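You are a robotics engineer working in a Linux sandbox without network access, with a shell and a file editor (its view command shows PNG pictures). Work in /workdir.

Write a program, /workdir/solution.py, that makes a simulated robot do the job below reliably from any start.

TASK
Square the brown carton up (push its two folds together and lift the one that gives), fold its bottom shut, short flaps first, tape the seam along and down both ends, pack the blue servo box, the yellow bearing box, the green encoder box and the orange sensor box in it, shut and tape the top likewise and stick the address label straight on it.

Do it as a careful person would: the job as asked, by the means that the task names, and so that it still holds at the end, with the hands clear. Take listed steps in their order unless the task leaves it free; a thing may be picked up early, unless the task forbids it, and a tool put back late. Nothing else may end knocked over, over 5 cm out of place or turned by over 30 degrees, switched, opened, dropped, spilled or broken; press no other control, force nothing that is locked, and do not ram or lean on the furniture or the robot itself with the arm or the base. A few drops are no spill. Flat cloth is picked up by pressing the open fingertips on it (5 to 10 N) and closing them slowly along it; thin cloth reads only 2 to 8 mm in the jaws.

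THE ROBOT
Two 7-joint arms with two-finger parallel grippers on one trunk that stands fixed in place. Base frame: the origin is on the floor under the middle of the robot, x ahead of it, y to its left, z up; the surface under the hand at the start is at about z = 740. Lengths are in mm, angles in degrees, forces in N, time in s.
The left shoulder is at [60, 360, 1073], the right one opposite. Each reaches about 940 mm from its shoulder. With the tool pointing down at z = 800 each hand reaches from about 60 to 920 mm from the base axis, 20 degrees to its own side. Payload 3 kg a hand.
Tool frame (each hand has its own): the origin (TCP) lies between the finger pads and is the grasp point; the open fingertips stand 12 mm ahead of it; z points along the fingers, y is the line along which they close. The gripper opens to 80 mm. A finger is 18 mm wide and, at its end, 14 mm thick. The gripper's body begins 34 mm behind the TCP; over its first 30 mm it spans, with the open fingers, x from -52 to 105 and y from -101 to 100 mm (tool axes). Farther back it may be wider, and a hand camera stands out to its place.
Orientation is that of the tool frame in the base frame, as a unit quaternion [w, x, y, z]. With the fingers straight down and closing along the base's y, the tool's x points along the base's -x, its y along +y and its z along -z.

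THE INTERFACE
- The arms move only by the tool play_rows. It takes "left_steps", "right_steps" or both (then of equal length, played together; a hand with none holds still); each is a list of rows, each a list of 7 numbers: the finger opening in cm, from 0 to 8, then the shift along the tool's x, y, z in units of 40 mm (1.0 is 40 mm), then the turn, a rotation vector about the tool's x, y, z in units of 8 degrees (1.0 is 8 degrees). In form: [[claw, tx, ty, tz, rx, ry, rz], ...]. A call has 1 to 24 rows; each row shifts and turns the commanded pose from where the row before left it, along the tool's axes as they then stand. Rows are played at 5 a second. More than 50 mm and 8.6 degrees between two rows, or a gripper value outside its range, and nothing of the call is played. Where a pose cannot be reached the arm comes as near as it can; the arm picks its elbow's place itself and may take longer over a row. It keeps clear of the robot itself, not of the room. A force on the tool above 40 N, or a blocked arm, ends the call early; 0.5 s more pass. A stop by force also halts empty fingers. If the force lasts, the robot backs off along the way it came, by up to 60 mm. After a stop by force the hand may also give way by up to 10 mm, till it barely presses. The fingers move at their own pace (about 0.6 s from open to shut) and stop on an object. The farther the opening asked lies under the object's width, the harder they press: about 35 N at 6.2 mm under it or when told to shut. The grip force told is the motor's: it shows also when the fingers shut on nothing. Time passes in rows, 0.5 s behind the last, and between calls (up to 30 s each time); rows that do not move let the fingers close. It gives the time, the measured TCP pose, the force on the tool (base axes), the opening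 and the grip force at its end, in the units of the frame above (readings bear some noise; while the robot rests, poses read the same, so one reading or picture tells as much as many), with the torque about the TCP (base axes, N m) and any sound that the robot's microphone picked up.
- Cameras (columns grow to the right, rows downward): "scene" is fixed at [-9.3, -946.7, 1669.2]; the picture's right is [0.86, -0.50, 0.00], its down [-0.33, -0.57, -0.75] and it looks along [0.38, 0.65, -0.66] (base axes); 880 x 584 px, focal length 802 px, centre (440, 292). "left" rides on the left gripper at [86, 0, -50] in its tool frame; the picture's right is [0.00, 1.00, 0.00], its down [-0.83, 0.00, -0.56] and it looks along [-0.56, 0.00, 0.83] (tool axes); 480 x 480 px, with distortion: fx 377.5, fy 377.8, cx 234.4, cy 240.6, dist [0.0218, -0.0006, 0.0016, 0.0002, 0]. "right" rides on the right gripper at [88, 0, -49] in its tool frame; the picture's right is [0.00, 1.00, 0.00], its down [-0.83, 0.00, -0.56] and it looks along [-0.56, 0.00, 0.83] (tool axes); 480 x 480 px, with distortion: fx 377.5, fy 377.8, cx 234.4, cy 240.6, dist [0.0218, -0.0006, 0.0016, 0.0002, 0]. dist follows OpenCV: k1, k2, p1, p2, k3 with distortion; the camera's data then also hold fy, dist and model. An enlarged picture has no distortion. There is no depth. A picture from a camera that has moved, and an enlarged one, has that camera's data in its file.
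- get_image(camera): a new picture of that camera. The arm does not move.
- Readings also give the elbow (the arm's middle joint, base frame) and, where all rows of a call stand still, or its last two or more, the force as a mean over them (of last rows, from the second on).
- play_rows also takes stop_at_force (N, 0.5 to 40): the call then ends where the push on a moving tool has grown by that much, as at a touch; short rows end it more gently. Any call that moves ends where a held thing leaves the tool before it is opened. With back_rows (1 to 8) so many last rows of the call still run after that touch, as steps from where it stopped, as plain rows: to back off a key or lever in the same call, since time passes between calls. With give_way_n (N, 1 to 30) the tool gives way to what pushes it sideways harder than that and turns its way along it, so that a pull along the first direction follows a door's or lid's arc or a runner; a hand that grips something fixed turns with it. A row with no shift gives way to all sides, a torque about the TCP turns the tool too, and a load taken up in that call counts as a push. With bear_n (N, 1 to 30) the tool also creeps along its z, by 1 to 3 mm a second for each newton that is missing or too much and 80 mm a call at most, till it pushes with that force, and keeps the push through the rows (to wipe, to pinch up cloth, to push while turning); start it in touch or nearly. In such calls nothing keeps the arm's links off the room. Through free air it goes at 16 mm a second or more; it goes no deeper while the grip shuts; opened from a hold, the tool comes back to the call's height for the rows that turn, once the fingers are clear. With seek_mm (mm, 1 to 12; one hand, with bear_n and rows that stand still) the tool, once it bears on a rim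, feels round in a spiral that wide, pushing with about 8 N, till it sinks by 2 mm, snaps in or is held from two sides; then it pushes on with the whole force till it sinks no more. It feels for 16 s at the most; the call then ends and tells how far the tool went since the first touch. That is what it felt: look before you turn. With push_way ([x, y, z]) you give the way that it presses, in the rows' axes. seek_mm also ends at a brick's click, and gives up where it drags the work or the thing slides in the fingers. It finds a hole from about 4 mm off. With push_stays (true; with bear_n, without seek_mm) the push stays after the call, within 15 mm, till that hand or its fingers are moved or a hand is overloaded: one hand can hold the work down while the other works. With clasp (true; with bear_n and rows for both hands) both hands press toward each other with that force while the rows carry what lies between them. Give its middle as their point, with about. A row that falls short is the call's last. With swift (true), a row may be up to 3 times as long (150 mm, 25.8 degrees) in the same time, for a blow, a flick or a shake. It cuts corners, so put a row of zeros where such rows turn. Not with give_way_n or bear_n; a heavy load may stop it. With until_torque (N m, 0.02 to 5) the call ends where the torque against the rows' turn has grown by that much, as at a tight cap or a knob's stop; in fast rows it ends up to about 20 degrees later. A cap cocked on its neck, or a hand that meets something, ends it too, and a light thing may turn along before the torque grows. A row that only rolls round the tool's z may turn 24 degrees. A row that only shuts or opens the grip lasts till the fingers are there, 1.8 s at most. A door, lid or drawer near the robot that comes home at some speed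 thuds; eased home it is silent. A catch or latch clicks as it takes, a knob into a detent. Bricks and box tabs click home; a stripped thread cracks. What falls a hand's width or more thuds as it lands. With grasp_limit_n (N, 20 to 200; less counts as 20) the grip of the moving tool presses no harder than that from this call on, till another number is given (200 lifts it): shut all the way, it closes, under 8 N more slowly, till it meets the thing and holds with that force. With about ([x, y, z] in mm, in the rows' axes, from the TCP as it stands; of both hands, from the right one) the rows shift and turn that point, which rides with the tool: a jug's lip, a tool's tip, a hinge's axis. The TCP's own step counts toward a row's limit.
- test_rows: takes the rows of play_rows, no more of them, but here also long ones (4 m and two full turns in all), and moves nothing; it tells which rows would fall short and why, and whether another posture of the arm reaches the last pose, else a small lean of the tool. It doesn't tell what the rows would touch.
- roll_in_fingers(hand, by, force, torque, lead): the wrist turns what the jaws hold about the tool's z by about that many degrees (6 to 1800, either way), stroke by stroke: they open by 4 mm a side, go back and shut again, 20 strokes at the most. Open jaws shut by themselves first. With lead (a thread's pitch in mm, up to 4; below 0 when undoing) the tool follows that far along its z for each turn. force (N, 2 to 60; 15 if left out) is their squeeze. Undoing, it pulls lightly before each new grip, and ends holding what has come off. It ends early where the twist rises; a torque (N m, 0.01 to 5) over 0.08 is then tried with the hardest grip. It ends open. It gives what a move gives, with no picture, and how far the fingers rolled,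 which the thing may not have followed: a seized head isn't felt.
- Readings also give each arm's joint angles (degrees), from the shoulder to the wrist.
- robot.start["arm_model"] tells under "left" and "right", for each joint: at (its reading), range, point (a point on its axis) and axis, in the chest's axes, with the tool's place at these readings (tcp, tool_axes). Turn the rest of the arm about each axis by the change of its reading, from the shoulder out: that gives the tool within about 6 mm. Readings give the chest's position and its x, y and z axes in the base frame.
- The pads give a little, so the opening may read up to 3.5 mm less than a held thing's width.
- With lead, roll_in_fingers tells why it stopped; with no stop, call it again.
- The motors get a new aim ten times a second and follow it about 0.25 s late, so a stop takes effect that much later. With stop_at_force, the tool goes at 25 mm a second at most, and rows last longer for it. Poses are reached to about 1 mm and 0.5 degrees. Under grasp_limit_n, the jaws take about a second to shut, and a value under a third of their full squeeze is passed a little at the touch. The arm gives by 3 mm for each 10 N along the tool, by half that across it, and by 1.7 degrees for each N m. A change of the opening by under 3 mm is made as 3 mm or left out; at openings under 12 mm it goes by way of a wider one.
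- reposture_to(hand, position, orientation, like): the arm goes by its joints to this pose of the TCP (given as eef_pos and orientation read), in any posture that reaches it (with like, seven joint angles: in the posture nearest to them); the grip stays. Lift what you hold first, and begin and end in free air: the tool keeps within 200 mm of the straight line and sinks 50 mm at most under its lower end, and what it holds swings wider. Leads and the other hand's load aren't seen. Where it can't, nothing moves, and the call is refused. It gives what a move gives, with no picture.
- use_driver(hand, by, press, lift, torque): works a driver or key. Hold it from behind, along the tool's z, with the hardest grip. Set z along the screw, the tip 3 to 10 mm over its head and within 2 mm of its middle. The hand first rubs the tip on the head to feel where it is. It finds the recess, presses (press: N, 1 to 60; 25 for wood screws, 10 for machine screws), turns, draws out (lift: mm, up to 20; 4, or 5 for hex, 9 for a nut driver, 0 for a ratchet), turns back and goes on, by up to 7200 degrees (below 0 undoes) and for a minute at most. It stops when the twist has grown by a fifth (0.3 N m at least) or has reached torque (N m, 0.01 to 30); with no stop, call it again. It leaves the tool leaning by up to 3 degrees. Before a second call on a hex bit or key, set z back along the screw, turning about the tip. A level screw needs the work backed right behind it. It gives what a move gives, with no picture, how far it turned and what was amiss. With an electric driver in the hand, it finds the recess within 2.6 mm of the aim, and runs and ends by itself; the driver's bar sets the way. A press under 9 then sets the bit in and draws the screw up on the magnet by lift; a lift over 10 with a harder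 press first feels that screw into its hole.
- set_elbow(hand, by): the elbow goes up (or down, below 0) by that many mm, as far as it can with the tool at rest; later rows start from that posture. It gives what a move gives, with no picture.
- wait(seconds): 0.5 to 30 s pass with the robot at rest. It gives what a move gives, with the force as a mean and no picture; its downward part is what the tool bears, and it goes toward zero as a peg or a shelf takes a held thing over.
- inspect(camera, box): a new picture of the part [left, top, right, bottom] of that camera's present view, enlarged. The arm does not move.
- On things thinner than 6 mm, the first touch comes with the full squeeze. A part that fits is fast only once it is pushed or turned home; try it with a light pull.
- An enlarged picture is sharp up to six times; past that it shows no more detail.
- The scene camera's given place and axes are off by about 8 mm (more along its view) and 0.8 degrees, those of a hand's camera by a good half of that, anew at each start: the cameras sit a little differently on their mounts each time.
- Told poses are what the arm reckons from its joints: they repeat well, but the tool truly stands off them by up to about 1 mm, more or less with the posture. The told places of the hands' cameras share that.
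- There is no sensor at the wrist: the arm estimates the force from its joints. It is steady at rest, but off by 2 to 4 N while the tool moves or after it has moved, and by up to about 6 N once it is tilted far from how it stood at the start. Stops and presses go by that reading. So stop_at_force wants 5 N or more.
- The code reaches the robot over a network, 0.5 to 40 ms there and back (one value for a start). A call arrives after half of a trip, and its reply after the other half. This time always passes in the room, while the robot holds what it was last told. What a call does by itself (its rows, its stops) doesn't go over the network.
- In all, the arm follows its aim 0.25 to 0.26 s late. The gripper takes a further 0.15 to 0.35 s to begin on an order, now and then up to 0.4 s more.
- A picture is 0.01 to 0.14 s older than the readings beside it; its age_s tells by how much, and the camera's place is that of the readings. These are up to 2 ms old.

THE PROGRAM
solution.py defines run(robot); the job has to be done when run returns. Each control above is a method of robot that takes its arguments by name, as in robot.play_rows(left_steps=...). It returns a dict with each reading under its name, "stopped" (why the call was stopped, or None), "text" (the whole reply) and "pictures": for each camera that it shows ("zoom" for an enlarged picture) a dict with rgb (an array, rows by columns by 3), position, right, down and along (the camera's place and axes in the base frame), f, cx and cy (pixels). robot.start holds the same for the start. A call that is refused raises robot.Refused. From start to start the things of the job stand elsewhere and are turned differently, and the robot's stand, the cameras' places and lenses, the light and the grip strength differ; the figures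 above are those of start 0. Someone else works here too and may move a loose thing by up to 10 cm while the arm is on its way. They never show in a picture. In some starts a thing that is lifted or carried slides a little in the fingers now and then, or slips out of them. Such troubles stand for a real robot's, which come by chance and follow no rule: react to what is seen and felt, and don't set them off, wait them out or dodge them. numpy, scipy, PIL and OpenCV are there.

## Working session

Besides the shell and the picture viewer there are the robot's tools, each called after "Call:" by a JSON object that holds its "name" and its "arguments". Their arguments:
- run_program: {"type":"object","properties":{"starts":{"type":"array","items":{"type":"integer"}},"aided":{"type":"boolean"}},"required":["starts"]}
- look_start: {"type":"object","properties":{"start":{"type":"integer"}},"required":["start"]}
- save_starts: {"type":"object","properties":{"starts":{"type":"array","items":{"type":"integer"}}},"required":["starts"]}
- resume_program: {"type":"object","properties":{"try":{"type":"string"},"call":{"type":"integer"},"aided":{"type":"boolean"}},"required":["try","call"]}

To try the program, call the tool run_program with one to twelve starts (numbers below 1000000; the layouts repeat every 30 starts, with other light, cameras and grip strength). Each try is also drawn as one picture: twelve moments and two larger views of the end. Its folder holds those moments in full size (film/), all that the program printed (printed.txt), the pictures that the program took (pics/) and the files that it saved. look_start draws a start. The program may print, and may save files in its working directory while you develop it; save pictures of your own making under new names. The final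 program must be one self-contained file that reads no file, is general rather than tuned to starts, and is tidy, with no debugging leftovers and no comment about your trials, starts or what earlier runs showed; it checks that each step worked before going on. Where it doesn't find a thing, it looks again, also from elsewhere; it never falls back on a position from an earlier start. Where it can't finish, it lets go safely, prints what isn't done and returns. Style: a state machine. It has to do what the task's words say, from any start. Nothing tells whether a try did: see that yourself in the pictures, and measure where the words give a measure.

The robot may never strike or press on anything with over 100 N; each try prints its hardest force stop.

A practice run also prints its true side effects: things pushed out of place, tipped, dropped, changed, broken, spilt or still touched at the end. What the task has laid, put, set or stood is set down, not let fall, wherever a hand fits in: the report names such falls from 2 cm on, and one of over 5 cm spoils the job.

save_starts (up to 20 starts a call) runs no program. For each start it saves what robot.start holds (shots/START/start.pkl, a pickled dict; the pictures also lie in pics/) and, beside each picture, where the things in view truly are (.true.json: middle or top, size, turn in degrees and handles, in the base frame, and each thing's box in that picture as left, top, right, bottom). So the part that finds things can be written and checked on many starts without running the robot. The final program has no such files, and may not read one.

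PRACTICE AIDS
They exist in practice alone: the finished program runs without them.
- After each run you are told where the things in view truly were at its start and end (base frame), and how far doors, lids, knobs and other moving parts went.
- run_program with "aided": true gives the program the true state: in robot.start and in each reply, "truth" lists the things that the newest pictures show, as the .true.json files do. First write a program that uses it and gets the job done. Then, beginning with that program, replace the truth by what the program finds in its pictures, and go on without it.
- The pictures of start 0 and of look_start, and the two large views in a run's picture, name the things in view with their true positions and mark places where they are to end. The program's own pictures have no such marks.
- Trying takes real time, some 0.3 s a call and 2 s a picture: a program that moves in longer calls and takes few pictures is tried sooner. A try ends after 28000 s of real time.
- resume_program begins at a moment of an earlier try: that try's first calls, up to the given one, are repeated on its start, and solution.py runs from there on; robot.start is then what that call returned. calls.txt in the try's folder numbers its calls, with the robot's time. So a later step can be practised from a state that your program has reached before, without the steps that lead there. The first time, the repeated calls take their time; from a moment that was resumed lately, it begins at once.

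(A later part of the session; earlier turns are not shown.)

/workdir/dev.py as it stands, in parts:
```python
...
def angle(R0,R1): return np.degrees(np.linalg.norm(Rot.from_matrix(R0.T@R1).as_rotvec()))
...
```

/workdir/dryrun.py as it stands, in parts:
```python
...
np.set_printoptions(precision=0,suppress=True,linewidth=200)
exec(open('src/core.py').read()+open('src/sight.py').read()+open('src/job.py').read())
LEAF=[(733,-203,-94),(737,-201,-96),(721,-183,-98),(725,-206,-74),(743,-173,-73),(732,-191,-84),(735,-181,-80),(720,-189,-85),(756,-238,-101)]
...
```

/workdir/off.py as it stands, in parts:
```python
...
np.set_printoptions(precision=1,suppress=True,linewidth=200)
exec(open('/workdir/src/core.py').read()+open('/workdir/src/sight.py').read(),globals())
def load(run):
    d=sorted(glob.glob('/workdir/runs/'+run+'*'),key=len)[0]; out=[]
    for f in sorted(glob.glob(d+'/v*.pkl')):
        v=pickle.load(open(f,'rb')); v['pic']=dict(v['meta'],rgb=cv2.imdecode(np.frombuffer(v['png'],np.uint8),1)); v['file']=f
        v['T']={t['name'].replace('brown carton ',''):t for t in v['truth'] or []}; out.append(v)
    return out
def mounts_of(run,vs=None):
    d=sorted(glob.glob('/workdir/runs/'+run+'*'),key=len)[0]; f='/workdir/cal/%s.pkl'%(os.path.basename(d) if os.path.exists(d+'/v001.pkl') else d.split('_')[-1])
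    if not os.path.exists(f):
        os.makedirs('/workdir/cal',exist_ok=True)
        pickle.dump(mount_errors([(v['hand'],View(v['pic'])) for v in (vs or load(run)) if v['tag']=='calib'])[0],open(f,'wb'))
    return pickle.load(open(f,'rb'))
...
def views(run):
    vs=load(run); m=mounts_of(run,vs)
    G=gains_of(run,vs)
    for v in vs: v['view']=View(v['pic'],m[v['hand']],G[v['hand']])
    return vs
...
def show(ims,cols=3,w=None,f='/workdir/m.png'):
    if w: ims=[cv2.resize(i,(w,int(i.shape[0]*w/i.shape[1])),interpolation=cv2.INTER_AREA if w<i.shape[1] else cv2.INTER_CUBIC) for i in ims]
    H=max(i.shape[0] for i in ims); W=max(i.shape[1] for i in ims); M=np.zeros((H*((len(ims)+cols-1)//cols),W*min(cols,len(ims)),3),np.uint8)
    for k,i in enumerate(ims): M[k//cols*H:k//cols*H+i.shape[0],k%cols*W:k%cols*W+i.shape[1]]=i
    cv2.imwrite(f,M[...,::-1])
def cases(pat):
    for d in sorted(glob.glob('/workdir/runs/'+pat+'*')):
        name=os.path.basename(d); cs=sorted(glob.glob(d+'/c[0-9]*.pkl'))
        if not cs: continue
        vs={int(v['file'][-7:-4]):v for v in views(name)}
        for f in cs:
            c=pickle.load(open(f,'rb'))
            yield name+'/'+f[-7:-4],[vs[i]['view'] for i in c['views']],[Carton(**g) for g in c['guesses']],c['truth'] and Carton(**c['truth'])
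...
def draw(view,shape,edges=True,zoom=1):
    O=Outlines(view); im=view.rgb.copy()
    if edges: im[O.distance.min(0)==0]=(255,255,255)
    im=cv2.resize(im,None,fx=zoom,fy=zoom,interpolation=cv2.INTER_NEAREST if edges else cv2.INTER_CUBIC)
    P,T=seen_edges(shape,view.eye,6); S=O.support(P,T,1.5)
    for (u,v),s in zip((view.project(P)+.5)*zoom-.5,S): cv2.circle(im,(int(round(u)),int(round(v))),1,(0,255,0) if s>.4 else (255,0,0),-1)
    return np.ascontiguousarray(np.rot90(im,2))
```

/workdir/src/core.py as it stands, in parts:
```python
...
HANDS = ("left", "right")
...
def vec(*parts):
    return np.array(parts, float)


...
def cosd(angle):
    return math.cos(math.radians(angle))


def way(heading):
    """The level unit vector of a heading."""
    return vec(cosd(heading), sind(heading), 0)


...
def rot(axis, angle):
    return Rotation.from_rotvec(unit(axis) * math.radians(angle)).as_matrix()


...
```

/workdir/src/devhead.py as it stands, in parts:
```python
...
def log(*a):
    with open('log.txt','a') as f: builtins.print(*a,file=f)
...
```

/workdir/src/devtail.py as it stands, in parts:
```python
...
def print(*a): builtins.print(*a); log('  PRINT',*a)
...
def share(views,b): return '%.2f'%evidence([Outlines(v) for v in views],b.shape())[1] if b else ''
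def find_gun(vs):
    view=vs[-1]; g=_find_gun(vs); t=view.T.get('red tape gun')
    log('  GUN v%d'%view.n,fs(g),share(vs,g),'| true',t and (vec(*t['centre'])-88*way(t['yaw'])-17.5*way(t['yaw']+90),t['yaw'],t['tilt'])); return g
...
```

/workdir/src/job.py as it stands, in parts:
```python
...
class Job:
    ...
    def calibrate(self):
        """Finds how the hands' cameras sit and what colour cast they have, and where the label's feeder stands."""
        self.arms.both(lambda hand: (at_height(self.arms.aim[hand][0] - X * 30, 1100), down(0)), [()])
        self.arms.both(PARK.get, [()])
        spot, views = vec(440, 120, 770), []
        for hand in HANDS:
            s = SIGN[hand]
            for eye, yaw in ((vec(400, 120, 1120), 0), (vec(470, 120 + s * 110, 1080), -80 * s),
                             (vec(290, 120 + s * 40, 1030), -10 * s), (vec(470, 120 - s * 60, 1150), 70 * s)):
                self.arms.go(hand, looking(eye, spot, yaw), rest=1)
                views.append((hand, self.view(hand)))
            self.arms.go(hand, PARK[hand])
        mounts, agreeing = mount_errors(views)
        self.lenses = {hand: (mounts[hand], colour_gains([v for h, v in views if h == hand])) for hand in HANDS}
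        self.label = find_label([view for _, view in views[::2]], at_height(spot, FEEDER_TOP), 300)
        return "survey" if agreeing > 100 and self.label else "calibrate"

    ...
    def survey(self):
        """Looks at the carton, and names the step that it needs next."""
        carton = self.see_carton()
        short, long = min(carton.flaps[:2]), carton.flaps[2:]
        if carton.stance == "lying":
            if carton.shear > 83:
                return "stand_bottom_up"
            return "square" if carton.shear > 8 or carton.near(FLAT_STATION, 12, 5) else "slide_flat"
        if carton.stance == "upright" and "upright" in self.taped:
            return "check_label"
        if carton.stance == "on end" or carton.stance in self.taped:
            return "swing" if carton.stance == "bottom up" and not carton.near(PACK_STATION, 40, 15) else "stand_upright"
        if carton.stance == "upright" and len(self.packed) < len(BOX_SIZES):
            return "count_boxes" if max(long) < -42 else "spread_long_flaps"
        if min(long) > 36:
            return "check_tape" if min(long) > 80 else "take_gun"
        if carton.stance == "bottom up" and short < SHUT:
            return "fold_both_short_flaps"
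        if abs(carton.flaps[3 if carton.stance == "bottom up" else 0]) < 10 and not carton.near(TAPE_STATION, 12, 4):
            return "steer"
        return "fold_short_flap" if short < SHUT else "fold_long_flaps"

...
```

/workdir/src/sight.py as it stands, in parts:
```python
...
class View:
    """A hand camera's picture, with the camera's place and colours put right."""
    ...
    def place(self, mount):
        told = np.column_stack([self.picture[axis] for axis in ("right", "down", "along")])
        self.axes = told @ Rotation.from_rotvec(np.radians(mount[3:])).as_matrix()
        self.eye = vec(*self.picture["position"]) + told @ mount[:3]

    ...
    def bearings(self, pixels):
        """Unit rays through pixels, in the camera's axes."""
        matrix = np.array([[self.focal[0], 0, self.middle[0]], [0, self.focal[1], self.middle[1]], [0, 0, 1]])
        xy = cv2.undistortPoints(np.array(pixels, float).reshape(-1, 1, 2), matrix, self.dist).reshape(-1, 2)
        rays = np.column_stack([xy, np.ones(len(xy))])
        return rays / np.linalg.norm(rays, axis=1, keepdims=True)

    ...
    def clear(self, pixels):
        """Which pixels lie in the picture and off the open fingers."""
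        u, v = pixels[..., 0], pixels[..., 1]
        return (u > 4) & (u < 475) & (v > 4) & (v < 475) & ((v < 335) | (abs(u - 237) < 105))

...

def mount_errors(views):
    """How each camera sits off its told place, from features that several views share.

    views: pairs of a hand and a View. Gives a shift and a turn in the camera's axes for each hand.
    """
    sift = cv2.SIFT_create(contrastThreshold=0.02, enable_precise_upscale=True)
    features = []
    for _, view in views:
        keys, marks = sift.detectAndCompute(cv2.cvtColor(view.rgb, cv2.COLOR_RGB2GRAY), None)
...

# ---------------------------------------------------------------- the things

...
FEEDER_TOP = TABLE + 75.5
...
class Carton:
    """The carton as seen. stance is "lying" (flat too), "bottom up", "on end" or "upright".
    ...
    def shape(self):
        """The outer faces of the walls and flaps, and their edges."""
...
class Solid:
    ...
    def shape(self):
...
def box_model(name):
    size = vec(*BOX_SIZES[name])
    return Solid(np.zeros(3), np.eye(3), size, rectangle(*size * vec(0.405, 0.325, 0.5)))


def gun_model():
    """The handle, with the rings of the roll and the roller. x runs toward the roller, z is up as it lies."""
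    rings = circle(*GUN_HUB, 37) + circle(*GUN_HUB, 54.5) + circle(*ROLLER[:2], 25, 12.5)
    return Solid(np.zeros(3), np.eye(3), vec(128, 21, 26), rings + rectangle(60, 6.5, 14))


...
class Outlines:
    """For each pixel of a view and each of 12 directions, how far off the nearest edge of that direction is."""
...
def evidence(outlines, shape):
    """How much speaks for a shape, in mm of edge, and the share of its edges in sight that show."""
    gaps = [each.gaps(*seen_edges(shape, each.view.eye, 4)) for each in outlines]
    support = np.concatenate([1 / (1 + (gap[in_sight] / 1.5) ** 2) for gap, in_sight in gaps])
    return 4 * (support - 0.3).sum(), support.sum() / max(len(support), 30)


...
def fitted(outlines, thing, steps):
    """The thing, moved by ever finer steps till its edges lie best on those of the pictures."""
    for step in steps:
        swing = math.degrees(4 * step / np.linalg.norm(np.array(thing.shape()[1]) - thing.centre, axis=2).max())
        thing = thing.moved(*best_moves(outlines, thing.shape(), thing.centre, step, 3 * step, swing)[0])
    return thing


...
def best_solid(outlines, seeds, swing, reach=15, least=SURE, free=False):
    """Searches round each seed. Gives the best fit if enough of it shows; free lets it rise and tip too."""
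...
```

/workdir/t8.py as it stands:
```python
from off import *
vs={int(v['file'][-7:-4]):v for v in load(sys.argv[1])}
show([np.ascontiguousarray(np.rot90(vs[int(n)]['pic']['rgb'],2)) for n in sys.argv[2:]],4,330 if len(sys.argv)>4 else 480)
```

```bash
cd /workdir && python3 - <<'E'
from off import *
ims=[]
for run,n in (('065_start26',25),('065_start29',None)):
    vs={int(v['file'][-7:-4]):v for v in views(run)}
    ns=[k for k,v in vs.items() if v['tag']=='take_gun'][:3]
    t=vs[ns[1]]['T']['red tape gun']; c=vec(*t['centre'])-88*way(t['yaw'])-17.5*way(t['yaw']+90)
    g=replace(gun_model(),centre=c,axes=rot(Z,t['yaw']))
    for k in ns: ims.append(draw(vs[k]['view'],g.shape(),edges=False))
show(ims,3)
E
grep -n "CARTON\|PRINT\|REFUSED" runs/065_start29/log.txt | cut -c1-170 | tail -24
```

```text
22:  CARTON v10 seen lying 411.4 -219.6 h-89.7 s2 [0, 0, 0, 0] 0.68 | true lying 411.8 -215.0 h-89.6 s2 [0, 0, 0, 0] | 1s
39:  CARTON v12 seen lying 439.5 -210.6 h-89.7 s2 [0, 0, 0, 0] 0.69 | true lying 439.8 -206.0 h-89.6 s2 [0, 0, 0, 0] | 2s
63:  CARTON v14 seen lying 439.4 -259.1 h-91.8 s91 [0, 0, 0, 0] 0.53 | true lying 441.0 -260.8 h-90.0 s92 [0, 0, 0, 0] | 1s
84:  CARTON v16 seen bottom up 438.4 -217.9 h89.3 s90 [0, 6, 2, 0] 0.61 | true bottom up 440.5 -213.0 h89.7 s90 [0, 0, 0, 0] | 5s
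99:  CARTON v18 seen bottom up 437.9 -217.4 h88.4 s90 [89, 90, 0, 1] 0.58 | true bottom up 439.5 -217.0 h89.7 s90 [89, 92, 0, 0] | 6s
112:  CARTON v20 seen bottom up 444.1 -203.0 h39.9 s90 [89, 89, -1, 5] 0.58 | true bottom up 443.0 -198.5 h39.7 s90 [89, 92, 0, 0] | 6s
129:  CARTON v22 seen bottom up 445.6 -201.5 h39.0 s90 [90, 90, 52, 52] 0.55 | true bottom up 448.0 -200.5 h39.7 s90 [89, 92, 52, 52] | 7s
184:  CARTON v27 seen bottom up 447.7 -200.0 h40.5 s90 [90, 90, 90, 90] 0.52 | true bottom up 449.0 -199.0 h41.4 s90 [90, 92, 90, 90] | 1s
194:  PRINT check_tape: the tape falls short
248:  CARTON v34 seen bottom up 448.2 -199.1 h42.6 s90 [90, 90, 90, 90] 0.51 | true bottom up 451.0 -197.5 h43.0 s90 [90, 92, 90, 90] | 1s
258:  PRINT check_tape: the tape falls short
316:  CARTON v41 seen bottom up 408.8 -236.2 h44.4 s90 [90, 90, 90, 90] 0.55 | true bottom up 410.5 -235.5 h44.6 s90 [90, 92, 90, 90] | 1s
326:  PRINT check_tape: the tape falls short
344:  REFUSED reposture_to it found no way there; nothing moved
346:  PRINT tape: it found no way there; nothing moved
361:  CARTON v48 seen bottom up 407.8 -237.6 h44.4 s90 [90, 90, 90, 90] 0.54 | true bottom up 410.5 -235.5 h44.6 s90 [90, 92, 90, 90] | 2s
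371:  PRINT check_tape: the tape falls short
389:  REFUSED reposture_to it found no way there; nothing moved
391:  PRINT tape: it found no way there; nothing moved
406:  CARTON v55 seen bottom up 407.8 -237.6 h44.2 s90 [90, 90, 90, 90] 0.54 | true bottom up 410.5 -235.5 h44.6 s90 [90, 92, 90, 90] | 2s
416:  PRINT check_tape: the tape falls short
417:  PRINT Gave up at 'take_gun'. Not done: shutting and taping the bottom, packing the green box, packing the blue box, packing the orange box, packing the yellow box, 
```

View /workdir/m.png

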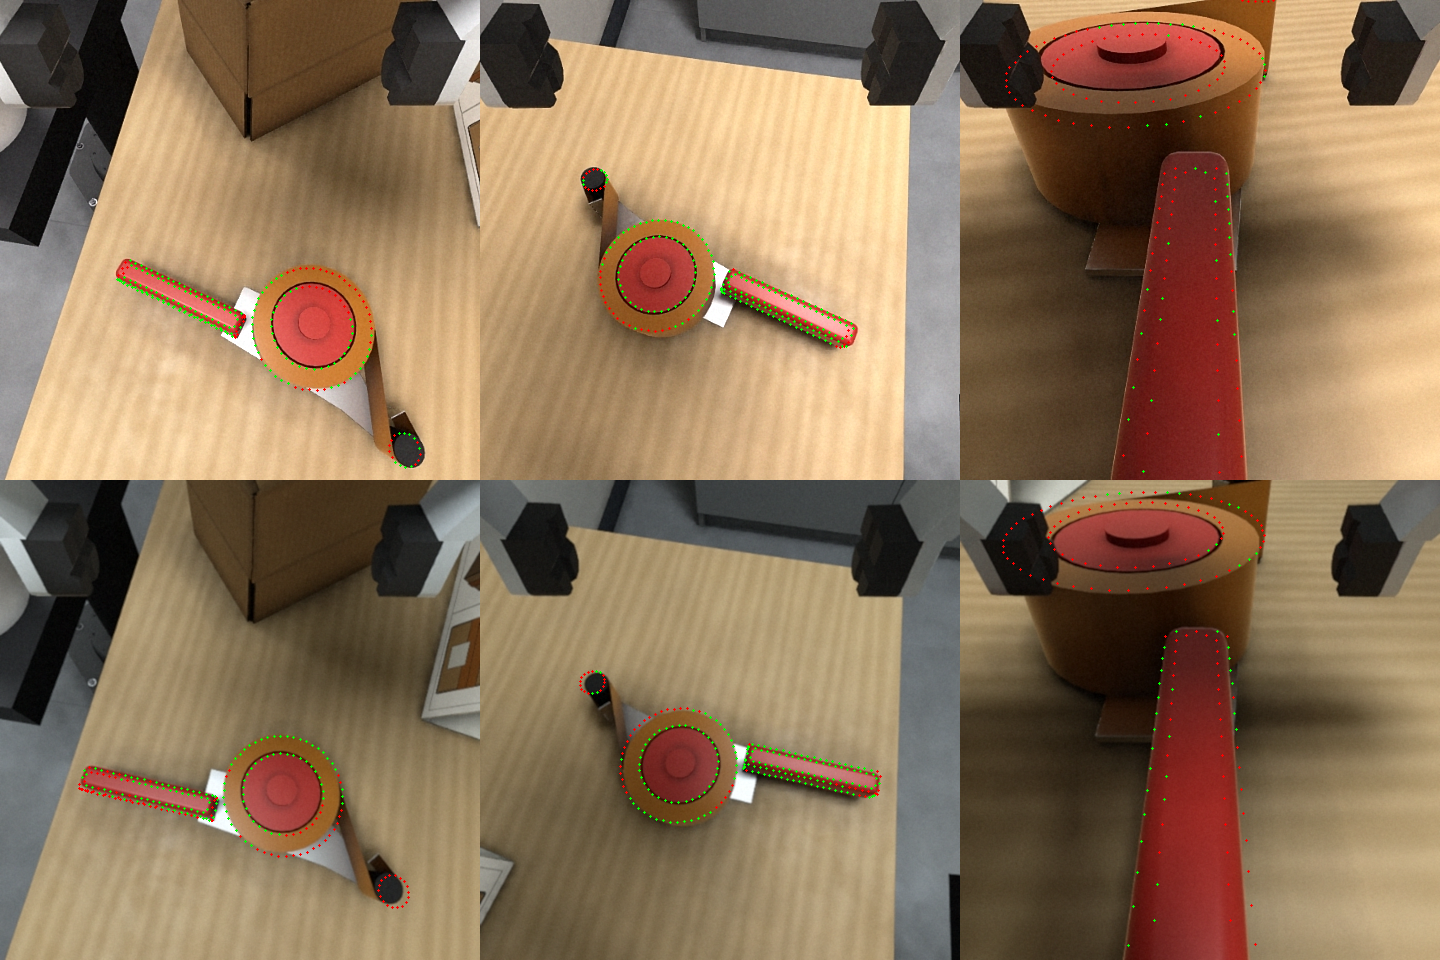

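```bash
cd /workdir && cat > cz.py <<'E'
# heights of triangulated calibration features per start
from off import *
from multiprocessing import Pool
def matches(vs):
    sift=cv2.SIFT_create(contrastThreshold=0.02,enable_precise_upscale=True); F=[]
    for v in vs:
        k,m=sift.detectAndCompute(cv2.cvtColor(v.rgb,cv2.COLOR_RGB2GRAY),None); px=np.array([x.pt for x in k]); keep=v.clear(px); F.append((v.bearings(px[keep]),m[keep]))
    out=[]
    for i in range(len(vs)):
        for j in range(i):
            f=cv2.BFMatcher().knnMatch(F[i][1],F[j][1],k=2); g=[a for a,b in f if a.distance<.75*b.distance]
            out.append((i,j,F[i][0][[m.queryIdx for m in g]],F[j][0][[m.trainIdx for m in g]]))
    return out
def tri(vs,pairs):
    P=[]
    for i,j,a,b in pairs:
        u,w=a@vs[i].axes.T,b@vs[j].axes.T; d=vs[j].eye-vs[i].eye; c=(u*w).sum(1)
        s=(u@d-c*(w@d))/(1-c*c); t=(c*(u@d)-w@d)/(1-c*c)
        p,q=vs[i].eye+u*s[:,None],vs[j].eye+w*t[:,None]; ok=(np.linalg.norm(p-q,axis=1)<1)&(c<cosd(14)); P.append(((p+q)/2)[ok])
    return np.concatenate(P)
def one(d):
    name=os.path.basename(d); vs=[v for v in views(name) if v['tag']=='calib'][:8]; V=[v['view'] for v in vs]
    P=tri(V,matches(V)); h,_=np.histogram(P[:,2],np.arange(730,825,1.0)); m=mounts_of(name)
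    return name[4:].ljust(8)+''.join(' .:123456789#'[0 if n==0 else 1 if n<3 else 2 if n<10 else min(12,2+n//10)] for n in h)+' %d '%len(P)+str(m['left'][:3])+str(m['right'][:3])
if __name__=='__main__':
    ds=sorted(glob.glob('runs/064_*')+glob.glob('runs/065_start2[4-9]'))
    print(' '*8+''.join(str(z).ljust(10) for z in range(730,825,10)))
    with Pool(2) as p:
        for l in p.imap(one,ds): print(l)
E
OMP_NUM_THREADS=1 python3 cz.py; python3 t8.py 065_start29 1 2 3 4 5 6 7 8
```

```text
        730       740       750       760       770       780       790       800       810       820       
start1     .:.::1:::..::21: .  .    .      .. ...112276:.139#5567#7:              ....::212221: .      1196 [-4.6  0.9 -1.4][2.  2.5 0.2]
start12  .  .:::::::::::::...:..    ..    ......:::11244324489668978543:.       ..   .:...134323411.   1446 [-5.   1.2  1.1][-0.8  2.2 -0.6]
start14      :.:1:::::::::221    .. ..  ..    .....::4#5::18###424##:   .     .      .. .::26851:. .   1777 [ 1.8 -0.5  1.7][ 3.1 -1.3  1. ]
start15        : ::1.::.::.11::. ....  .  ..   .. .::11531126##6624#851          .  .   .:::12332::    1287 [-0.9 -0.6 -0.2][-2.1 -0.7 -0.5]
start17     .  ..:.::::::::. .. ...            .. . .::32:114#7#543#924:132:.   .   .    . ::121::111: 1149 [-2.5  0.4 -4.1][-2.2  0.3  5.2]
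start18      .:::::::..:::::::...  .    ..    . : .11362115#563449#741:.      .   ..  ....:243664:..   1344 [-3.4 -1.2  6.7][ 2.9  8.  -4.5]
start19    .    .....:::1122: .  .           ..  : .:3685123####43##3:::..       .. . . :11124421.:    1587 [-2.3  3.3  5.6][ 2.7 -1.  -4.5]
start2   .. ...:.::::::::::::1: .   .       .... . .:32831:259#9756##2..  .      .     ...:12543:.. .  1411 [-0.9  0.9  1.3][-0.   0.4 -3.1]
start20        . .:::....::1::. .......   . .  .  .::1573114##8632##2:. .     .   .       :125631.     1319 [ 0.2 -0.1 -0.5][ 3.  -5.2  1.2]
start21  .  . ::..:..:::::::::...:. ..     .....::::2366:218##7746##3        .     .   .:1:12341:....  1432 [-1.1 -3.6  6.2][-0.4 -2.3 -5.7]
start22      .  .:::.::. :::.: .:1   .        .. ..: :1341343753354883332:  .      . .   .  .1121221:. 1087 [-2.  -0.6  2.1][-1.5  1.2 -2.3]
start23     ..::.:    ...:.:::.::.        .   .:.. :115311149764488741:      .        .: :1133211: ..  1089 [ 1.8  4.1 -0.6][4.3 0.4 0.8]
start24        .1:::..:::::::. :. .          : . .:::36#2::47#68:6##21: . .              ::12441:..    1288 [-0.5  1.  -5. ][ 0.3 -1.5  5.9]
start25       .:::1:::.::1::::::..             . .::24542136###5##884341.  .   .. .  . ..12431114::.   1655 [ 3.  -2.3 -3.4][1.3 0.7 2.8]
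start26      :.:::::..:.:::::1:..     .     ...  ..:::251124678921996632      .   .    .. ..:114321. . 1158 [0.5 3.7 7. ][-4.6  0.5 -5.1]
start27       ....:.::::1::::. .. . .        . :...123841227#78548#7: .  .             .:1654421.:.    1394 [0.3 1.1 4.6][ 0.5  1.4 -4.2]
start28        .:::.:. .11:.:11.. .      .  . .......14221129##8564751:.   .    . ..::..:1123573:.     1291 [ 1.3 -3.2  2.3][ 1.5  3.3 -4.3]
start29     . . .:::::.:: ::11:..  .        ... .  ...1683::17##935##22::.     ..  .. ...::123351: ..  1327 [-3.5  0.4 -2.8][-2.5 -2.  -1.3]
```

View /workdir/m.png

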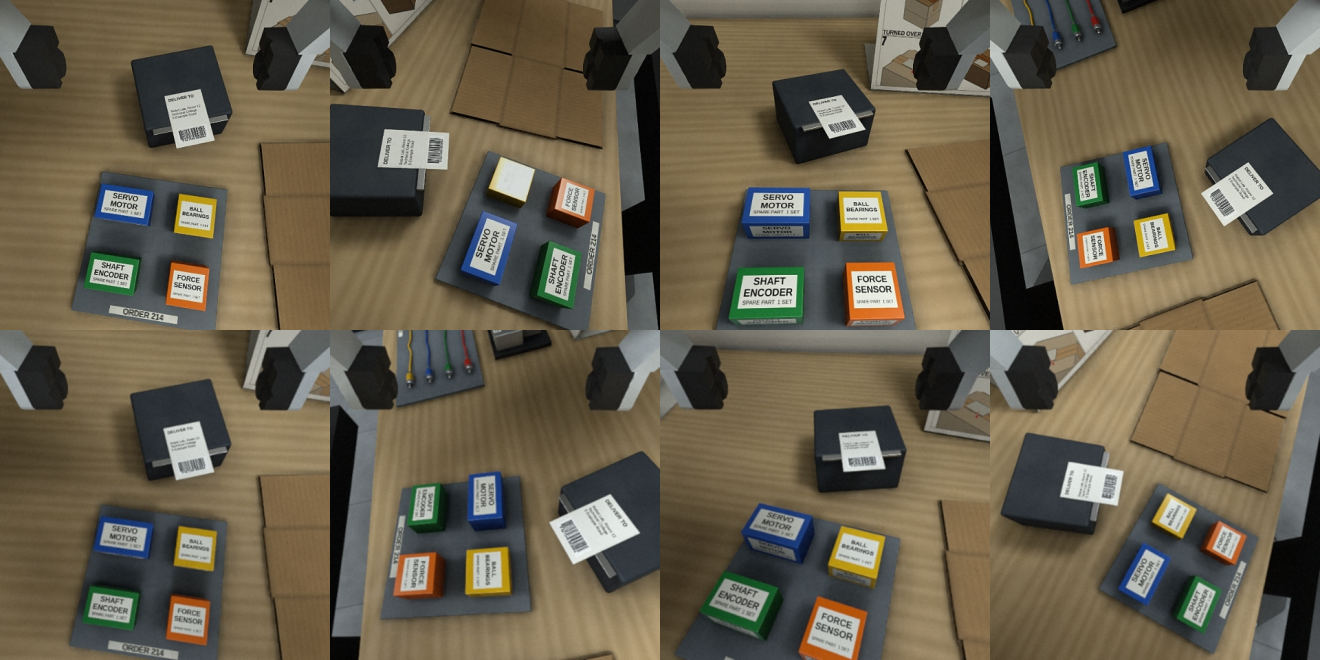

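```bash
cd /workdir && python3 - <<'E'
s=open('src/sight.py').read()
i=s.index('def mount_errors('); j=s.index('# ---------------------------------------------------------------- the things')
s=s[:i]+'''def mount_errors(views, level):
    """How each camera sits off its told place, from features that several views share.

    views: pairs of a hand and a View. level: the height of a printed face that they show.
    Gives a shift and a turn in the camera's axes for each hand, and how many features agree on that face.
    """
    sift = cv2.SIFT_create(contrastThreshold=0.02, enable_precise_upscale=True)
    features = []
    for _, view in views:
        keys, marks = sift.detectAndCompute(cv2.cvtColor(view.rgb, cv2.COLOR_RGB2GRAY), None)
        pixels = np.array([key.pt for key in keys])
        keep = view.clear(pixels)
        features.append((view, view.bearings(pixels[keep]), marks[keep]))
    pairs = []
    for (a, rays_a, marks_a), (b, rays_b, marks_b) in itertools.combinations(features, 2):
        good = [m for m, second in cv2.BFMatcher().knnMatch(marks_a, marks_b, k=2) if m.distance < 0.75 * second.distance]
        pairs.append((a, b, rays_a[[m.queryIdx for m in good]], rays_b[[m.trainIdx for m in good]]))

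    def crossings(mounts):
        """For each pair of rays: by how many pixels they miss each other, how far over the level, and at what angle."""
        for hand, view in views:
            view.place(mounts.reshape(2, 6)[HANDS.index(hand)])
        out = []
        for a, b, rays_a, rays_b in pairs:
            u, v, base = rays_a @ a.axes.T, rays_b @ b.axes.T, b.eye - a.eye
            across, normal_u, normal_v = np.cross(u, v), np.cross(base, u), np.cross(base, v)
            miss = across @ base / np.sqrt((normal_u ** 2 + normal_v ** 2).sum(1)) * a.focal[0]
            sine = np.linalg.norm(across, axis=1) + 1e-9
            out.append([miss, a.eye[2] + u[:, 2] * (normal_v * across).sum(1) / sine ** 2 - level, sine])
        return np.concatenate(out, axis=1)

    def misfit(mounts):
        miss, over, sine = crossings(mounts)
        return np.r_[miss * weight / max(scale, 2), (over * sine * weight)[on_level] / 2, mounts / spread]

    spread = np.tile([3, 3, 5, 0.3, 0.3, 0.3], 2)
    mounts = np.zeros(12)
    for scale in (8, 3, 1, 0.6, 0.6):
        miss, over, sine = crossings(mounts)
        weight, on_level = 1 / (1 + (miss / scale) ** 2), (abs(over) < 10) & (sine > 0.25) & (scale < 3)
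        mounts = least_squares(misfit, mounts).x
    return dict(zip(HANDS, mounts.reshape(2, 6))), int((on_level & (abs(miss) < 1)).sum())


'''+s[j:]
open('src/sight.py','w').write(s)
o=open('off.py').read().replace("if v['tag']=='calib'])[0]","if v['tag']=='calib'][:8],FEEDER_TOP)[0]")
open('off.py','w').write(o)
j=open('src/job.py').read().replace("mount_errors(views)","mount_errors(views, FEEDER_TOP)").replace("agreeing > 100","agreeing > 15")
open('src/job.py','w').write(j)
E
mkdir -p cal_old && mv cal/[0-9]*.pkl cal_old/ && OMP_NUM_THREADS=1 python3 cz.py
```

```text
        730       740       750       760       770       780       790       800       810       820       
start1     .:.::::.:::.::::  . ...        .   .:11::1652:113442338#6:              .. :::1213111 .     958 [-2.2  2.9 -5.6][-2.2  3.6 -3.7]
start12  .  .::.::.:::::::...  .   : .   ......:::::1544228755347#67532:        .   .....::36444:::.   1423 [-4.3  1.2  2.9][-3.5  1.   0.9]
start14      ..:1:::.::::.131:   ..   . ..  .. .....:4#7:::8###323##:   .     .       .  ::24962:: ..  1757 [ 2.6 -0.5  1.7][ 2.6 -0.9  0.9]
start15  .     :::1::::::::1:::. . .   .  .   ....:.11361135##9734##5:           .  .  .:::12641:      1342 [-0.5 -1.9 -0.8][-2.3 -1.9 -1.3]
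start17   .  .:.:.:.::::.:. ..::   .       .    .:::.122122375675565371:.     .  .     . .:122211:     1019 [-2.5 -0.2 -2.8][-1.9 -2.7  5.1]
start18      ..::::::.:.::::::...  .    ..    ..:.:114621:5#59343##611..     .   ..  .. ..:446821:.    1341 [-2.8 -2.2  9.4][ 3.1  7.8 -1.9]
start19     .  ......:.1:222:..  .          . .  . .14675137###747##1:::..       ..   . :1113441::.    1588 [-1.7  2.1  5.9][ 3.1 -0.8 -3.8]
start2    .. .: ::::.:::::::1:  .  ..       ...  ..:13571::39#9844##2: . .             ...113731: ..   1431 [-1.3 -0.5  0.1][ 0.6 -0.1 -4.4]
start20        . .:.::...:1::: . .... .   . . .   .:11752115##8534##1...      .  .        :14552.      1319 [ 0.4 -0.7  0.4][ 2.9 -5.7  2.1]
start21 .  . ...:::..:.::1:1.. ::.. .  .    . ::.:::2377:1249#8845##1.       .      .  ..11:3531:...   1471 [-2.4 -4.4  7.1][ 1.6 -2.5 -4.4]
start22      . .:::::..:.::: :::  ..        .. .:.:::3541139776417#731 ..       . .     .:1:1342:.. .. 1158 [-1.6 -3.2  3.6][-2.2 -2.3 -1.7]
start23     ..::..    ...::::.:: .        .. .:::. :1352:115#77427#65::      .       ....:1143211: .   1140 [ 2.1  5.1 -0.5][ 4.3 -0.7  0.3]
start24        .:1:::..::.:::. .. .          .. ...::27#2::36#8814##21: . .             .:::25411..    1304 [-0.4  1.1 -4.1][-0.  -1.6  6.9]
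start25       .::.1::::.:1::::::..            .  .:.:5733129###559##4321.  .  . .  . .  .:1154132:..   1637 [ 4.  -3.7 -3.6][1.4 1.8 2.7]
start26   ...::::::.::.:::::::.      . .      ...::::1432113655324#8611:    .   .    .....:112421. .   1065 [-0.9  2.7  9.3][-2.5 -1.2 -2.8]
start27       . ::.:::.:::1:::... . .         .... .13572123##5725##2:... .             .::27652:...   1379 [0.4 1.8 3.5][ 0.8  3.3 -5.4]
start28        .:.:.:..:11:..11.. .      .   . ..:...:4231137##7566751.:    .   .  .:.::.:114683:.     1300 [ 1.3 -3.2  0.9][ 2.5  3.3 -5.8]
start29   . .  .::1:.:.::.11::.. .      .  ... .  ...1693: 17##64:##31.:       . .  .. .::1225421  .   1329 [-3.5 -1.  -8.5][-2.8 -1.5 -6.3]
```

```bash
cd /workdir && cat > cv.py <<'E'
# compare calibration variants by per-view errors of carton and gun fits started from the truth
from off import *
from multiprocessing import Pool
import cz
def calib(vs,hands,pairs,mode,zs=5,rs=0.3,ts=3):
    def crossings(m):
        for h,v in zip(hands,vs): v.place(m.reshape(2,6)[HANDS.index(h)])
        out=[]
        for i,j,ra,rb in pairs:
            a,b=vs[i],vs[j]; u,v,base=ra@a.axes.T,rb@b.axes.T,b.eye-a.eye
            across,nu,nv=np.cross(u,v),np.cross(base,u),np.cross(base,v)
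            miss=across@base/np.sqrt((nu**2+nv**2).sum(1))*a.focal[0]; sine=np.linalg.norm(across,axis=1)+1e-9
            out.append([miss,a.eye[2]+u[:,2]*(nv*across).sum(1)/sine**2-FEEDER_TOP,sine])
        return np.concatenate(out,axis=1)
    spread=np.tile([ts,ts,zs,rs,rs,rs],2); m=np.zeros(12)
    for scale in (8,3,1,.6,.6)+((.6,) if mode!='A' else ()):
        miss,over,sine=crossings(m); w=1/(1+(miss/scale)**2)
        on=(abs(over)<10)&(sine>.25)&(abs(miss)<2*scale)
        if on.sum(): on&=abs(over-np.median(over[on]))<4
        def f(m):
            miss,over,sine=crossings(m); ex=[]
            if scale<3 and mode=='B': ex=(over*sine*w)[on]/2
            if scale<3 and mode=='C': ex=[np.average(over[on],weights=(sine*w)[on])/0.2]
            return np.r_[miss*w/max(scale,2),ex,m/spread]
        m=least_squares(f,m).x
    return m.reshape(2,6),int((abs(crossings(m)[0])<1).sum())
VAR={'A':dict(mode='A',zs=3),'B':dict(mode='B'),'C':dict(mode='C'),'C3':dict(mode='C',zs=4,ts=2,rs=.3),'Cw':dict(mode='C',zs=8,ts=6,rs=.8)}
def one(d):
    name=os.path.basename(d); allv={int(v['file'][-7:-4]):v for v in load(name)}
    cv=[v for v in allv.values() if v['tag']=='calib'][:8]; V=[View(v['pic']) for v in cv]; pairs=cz.matches(V)
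    M={k:calib(V,[v['hand'] for v in cv],pairs,**a) for k,a in VAR.items()}
    items=[]
    cs=[pickle.load(open(f,'rb')) for f in sorted(glob.glob(d+'/c[0-9]*.pkl'))]
    cs=[c for c in cs if c['truth'] and c['truth']['stance']!='on end']
    for c in cs[:1]+cs[3:4]+[c for c in cs if 40<c['truth']['flaps'][2]<60][:2]:
        items+=[('c',n,Carton(**c['truth'])) for n in c['views']]
    for n in [n for n,v in allv.items() if v['tag']=='take_gun'][:2]:
        t=allv[n]['T'].get('red tape gun')
        if t: items.append(('g',n,replace(gun_model(),centre=vec(*t['centre'])-88*way(t['yaw'])-17.5*way(t['yaw']+90),axes=rot(Z,t['yaw']))))
    E={k:[] for k in VAR}
    for kind,n,thing in items:
        O=Outlines(View(allv[n]['pic']))
        for k in VAR:
            O.view.place(M[k][0][HANDS.index(allv[n]['hand'])]); f=fitted([O],thing,(2,1,.4))
            E[k].append((kind=='g',*(f.centre-thing.centre)[:2],evidence([O],f.shape())[1]))
    return name,{k:np.array(e,float) for k,e in E.items()},M
if __name__=='__main__':
    ds=sorted(glob.glob('runs/064_*')+glob.glob('runs/065_start2[4-9]')); A={k:[] for k in VAR}
    with Pool(2) as p:
        for name,E,M in p.imap(one,ds):
            print(name[4:].ljust(8),' | '.join('%s %4d c%.1f g%.1f'%(k,M[k][1],*[np.sqrt((e[e[:,0]==g,1:3]**2).sum(1).mean()) if (e[:,0]==g).any() else 0 for g in (0,1)]) for k,e in E.items()),flush=True)
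            for k in E: A[k].append(E[k])
    for k in A:
        e=np.concatenate(A[k]); print(k,*['mean %s rms %.2f share %.3f'%(e[e[:,0]==g,1:3].mean(0),np.sqrt((e[e[:,0]==g,1:3]**2).sum(1).mean()),e[e[:,0]==g,3].mean()) for g in (0,1)])
E
OMP_NUM_THREADS=1 timeout 570 python3 cv.py
```

```text
start1   A 1819 c1.9 g1.5 | B 1829 c1.9 g1.9 | C 1823 c1.6 g1.7 | C3 1816 c1.6 g1.4 | Cw 1824 c2.2 g1.7
start12  A 2036 c1.8 g2.1 | B 2024 c2.7 g1.8 | C 2035 c2.1 g2.1 | C3 2019 c1.8 g2.0 | Cw 2039 c1.9 g2.1
start14  A 2488 c1.5 g1.7 | B 2484 c1.5 g1.7 | C 2479 c1.5 g1.6 | C3 2481 c1.5 g1.6 | Cw 2477 c1.5 g1.8
start15  A 1913 c2.0 g1.7 | B 1935 c1.9 g1.7 | C 1903 c2.0 g1.7 | C3 1900 c2.0 g2.0 | Cw 1918 c1.8 g1.4
start17  A 1702 c2.6 g1.8 | B 1705 c1.4 g1.4 | C 1713 c1.6 g1.5 | C3 1716 c1.6 g1.4 | Cw 1769 c2.6 g1.4
start18  A 1873 c2.3 g2.9 | B 1872 c2.7 g2.4 | C 1879 c2.4 g2.7 | C3 1877 c2.4 g2.7 | Cw 1890 c2.7 g3.0
start19  A 2303 c1.9 g1.9 | B 2308 c1.9 g1.4 | C 2290 c1.8 g1.2 | C3 2294 c2.0 g1.8 | Cw 2290 c1.8 g1.8
start2   A 2020 c2.6 g2.0 | B 2021 c2.5 g1.3 | C 2026 c2.4 g1.5 | C3 2025 c2.5 g2.1 | Cw 2024 c2.6 g1.3
start20  A 1814 c0.8 g0.0 | B 1814 c1.3 g0.0 | C 1813 c1.1 g0.0 | C3 1810 c0.6 g0.0 | Cw 1819 c2.4 g0.0
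start21  A 2018 c1.8 g2.3 | B 2015 c1.6 g2.3 | C 2025 c1.8 g2.3 | C3 2015 c2.9 g2.3 | Cw 2017 c1.7 g2.1
start22  A 1621 c1.8 g0.0 | B 1683 c2.2 g0.0 | C 1626 c1.8 g0.0 | C3 1629 c1.9 g0.0 | Cw 1714 c2.8 g0.0
start23  A 1738 c2.2 g1.2 | B 1785 c2.1 g1.6 | C 1782 c2.1 g1.2 | C3 1761 c2.2 g1.2 | Cw 1796 c2.6 g1.4
start24  A 1911 c1.5 g1.8 | B 1908 c1.6 g1.8 | C 1906 c1.6 g1.8 | C3 1908 c1.6 g1.8 | Cw 1910 c1.8 g1.7
start25  A 2319 c2.5 g2.3 | B 2319 c2.7 g2.3 | C 2325 c2.5 g2.3 | C3 2309 c2.5 g2.3 | Cw 2330 c2.9 g2.2
start26  A 1912 c2.9 g1.2 | B 1921 c2.0 g0.6 | C 1896 c1.9 g0.6 | C3 1877 c1.7 g0.6 | Cw 1926 c3.0 g0.5
start27  A 2056 c1.8 g2.2 | B 2044 c1.7 g2.3 | C 2047 c1.7 g2.1 | C3 2044 c1.8 g2.1 | Cw 2065 c1.9 g2.4
start28  A 1830 c3.5 g1.9 | B 1833 c3.1 g2.3 | C 1828 c3.9 g1.9 | C3 1821 c3.4 g2.3 | Cw 1836 c2.7 g2.4
start29  A 1783 c4.7 g3.6 | B 1793 c3.2 g2.2 | C 1786 c3.8 g2.6 | C3 1777 c4.2 g3.6 | Cw 1793 c2.8 g1.5
A mean [-0.  -0.1] rms 2.38 share 0.703 mean [0.5 0.9] rms 2.10 share 0.777
B mean [-0.1  0.1] rms 2.18 share 0.711 mean [0.6 0.9] rms 1.88 share 0.783
C mean [-0.1  0.1] rms 2.20 share 0.708 mean [0.5 0.9] rms 1.89 share 0.781
C3 mean [-0.1 -0.1] rms 2.25 share 0.705 mean [0.4 1. ] rms 2.07 share 0.779
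Cw mean [-0.1  0. ] rms 2.33 share 0.712 mean [0.6 1. ] rms 1.89 share 0.784
```

```bash
cd /workdir && python3 - <<'E'
s=open('src/sight.py').read()
s=s.replace('''    spread = np.tile([3, 3, 5, 0.3, 0.3, 0.3], 2)
    mounts = np.zeros(12)
    for scale in (8, 3, 1, 0.6, 0.6):
        miss, over, sine = crossings(mounts)
        weight, on_level = 1 / (1 + (miss / scale) ** 2), (abs(over) < 10) & (sine > 0.25) & (scale < 3)
        mounts = least_squares(misfit, mounts).x
    return dict(zip(HANDS, mounts.reshape(2, 6))), int((on_level & (abs(miss) < 1)).sum())
''','''    spread = np.tile([3.5, 3.5, 6, 0.35, 0.35, 0.35], 2)
    mounts = np.zeros(12)
    for scale in (8, 3, 1, 0.6, 0.6, 0.6):
        miss, over, sine = crossings(mounts)
        weight = 1 / (1 + (miss / scale) ** 2)
        on_level = (abs(over) < 10) & (sine > 0.25) & (weight > 0.2) & (scale < 3)
        if on_level.any():
            on_level &= abs(over - np.median(over[on_level])) < 4
        mounts = least_squares(misfit, mounts).x
    return dict(zip(HANDS, mounts.reshape(2, 6))), int(on_level.sum())
''')
open('src/sight.py','w').write(s)
E
rm cal/[0-9]*.pkl
cat > cl.py <<'E'
# close looks: shares near the expected place and elsewhere
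from off import *
import re
from multiprocessing import Pool
def one(d):
    name=os.path.basename(d); vs={int(v['file'][-7:-4]):v for v in views(name)}; out=[]; boxes={}; seen=set()
    for l in open(d+'/log.txt'):
        m=re.match(r'  BOX v\d+ (\w+) \[ *(\S+) +(\S+) +(\S+) *\]',l)
        if m: boxes[m[1]]=vec(*map(float,m.groups()[1:]))
        m=re.match(r'  CLOSE v(\d+) \[ *(\S+) +(\S+) +(\S+) *\] h(\S+) tilt (\S+)',l)
        if not m: continue
        v=vs[int(m[1])]; c=vec(*map(float,m.groups()[1:4]))
        if v['tag']=='take_gun':
            if 'gun' in seen: continue
            k='gun'; th=gun_model(); t=v['T'].get('red tape gun'); tc=t and vec(*t['centre'])-88*way(t['yaw'])-17.5*way(t['yaw']+90)
        else:
            k=min(boxes,key=lambda n:np.linalg.norm(boxes[n]-c)); th=box_model(k); t=[x for n,x in v['T'].items() if n.startswith(k)]; tc=vec(*t[0]['centre']) if t else None
        seen.add(k); th=replace(th,centre=c,axes=rot(Z,float(m[5]))); O=[Outlines(v['view'])]
        r=[best_solid(O,[th],4,reach=9,least=0),best_solid(O,[th],4,reach=9,least=0,free=True),best_solid(O,[th],9,reach=45,least=0)]
        out.append((k,-1 if tc is None else np.linalg.norm(tc-c),name[4:]+'/'+m[1],' '.join('%.2f@%2.0f'%(evidence(O,x.shape())[1],np.linalg.norm(x.centre-c)) for x in r),[evidence(O,x.shape())[1] for x in r]))
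    return out
if __name__=='__main__':
    with Pool(2) as p: R=sum(p.map(one,sorted(glob.glob('runs/06[45]_*'))),[])
    for r in R:
        if r[0]=='gun' or not 0<=r[1]<6 or min(r[4])<.6: print(r[0],'%.0f'%r[1],r[2],r[3])
E
OMP_NUM_THREADS=1 timeout 570 python3 cl.py | sort
```

```text
green 30 start2/43 0.39@10 0.90@31 0.83@31
green 30 start24/43 0.27@10 0.40@56 0.86@30
green 32 start20/43 0.29@15 0.65@30 0.93@31
green 32 start21/49 0.26@ 9 0.26@11 0.85@33
gun 1 start1/29 0.49@ 7 0.59@ 5 0.49@ 7
gun 1 start17/25 0.49@ 3 0.58@ 1 0.49@ 3
gun 1 start22/25 0.61@ 4 0.63@ 3 0.61@ 4
gun 1 start23/25 0.68@ 1 0.69@ 1 0.68@ 1
gun 1 start26/25 0.52@ 6 0.64@ 6 0.52@ 6
gun 2 start12/27 0.63@ 3 0.65@ 4 0.63@ 3
gun 2 start14/25 0.58@ 1 0.58@ 1 0.58@ 1
gun 2 start15/25 0.60@ 3 0.60@ 3 0.60@ 3
gun 2 start19/25 0.61@ 3 0.61@ 4 0.61@ 3
gun 2 start2/25 0.60@ 3 0.61@ 3 0.60@ 3
gun 2 start2/25 0.62@ 1 0.62@ 2 0.62@ 1
gun 2 start20/25 0.60@ 0 0.61@ 0 0.60@ 0
gun 2 start21/31 0.64@ 3 0.64@ 3 0.64@ 3
gun 2 start24/25 0.60@ 0 0.61@ 1 0.60@ 0
gun 2 start25/27 0.63@ 2 0.67@ 2 0.63@ 2
gun 2 start27/25 0.59@ 4 0.62@ 4 0.59@ 4
gun 2 start28/25 0.50@ 5 0.52@ 4 0.50@ 3
gun 3 start17/25 0.52@ 2 0.59@ 2 0.52@ 2
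gun 3 start18/33 0.65@ 2 0.65@ 2 0.65@ 2
gun 4 start29/25 0.64@ 4 0.67@ 4 0.64@ 4
orange 3 start28/89 0.56@ 3 0.91@ 6 0.56@ 3
yellow 2 start21/82 0.60@ 6 0.62@ 6 0.60@ 6
yellow 3 start28/98 0.52@ 4 0.90@ 6 0.52@ 4
```

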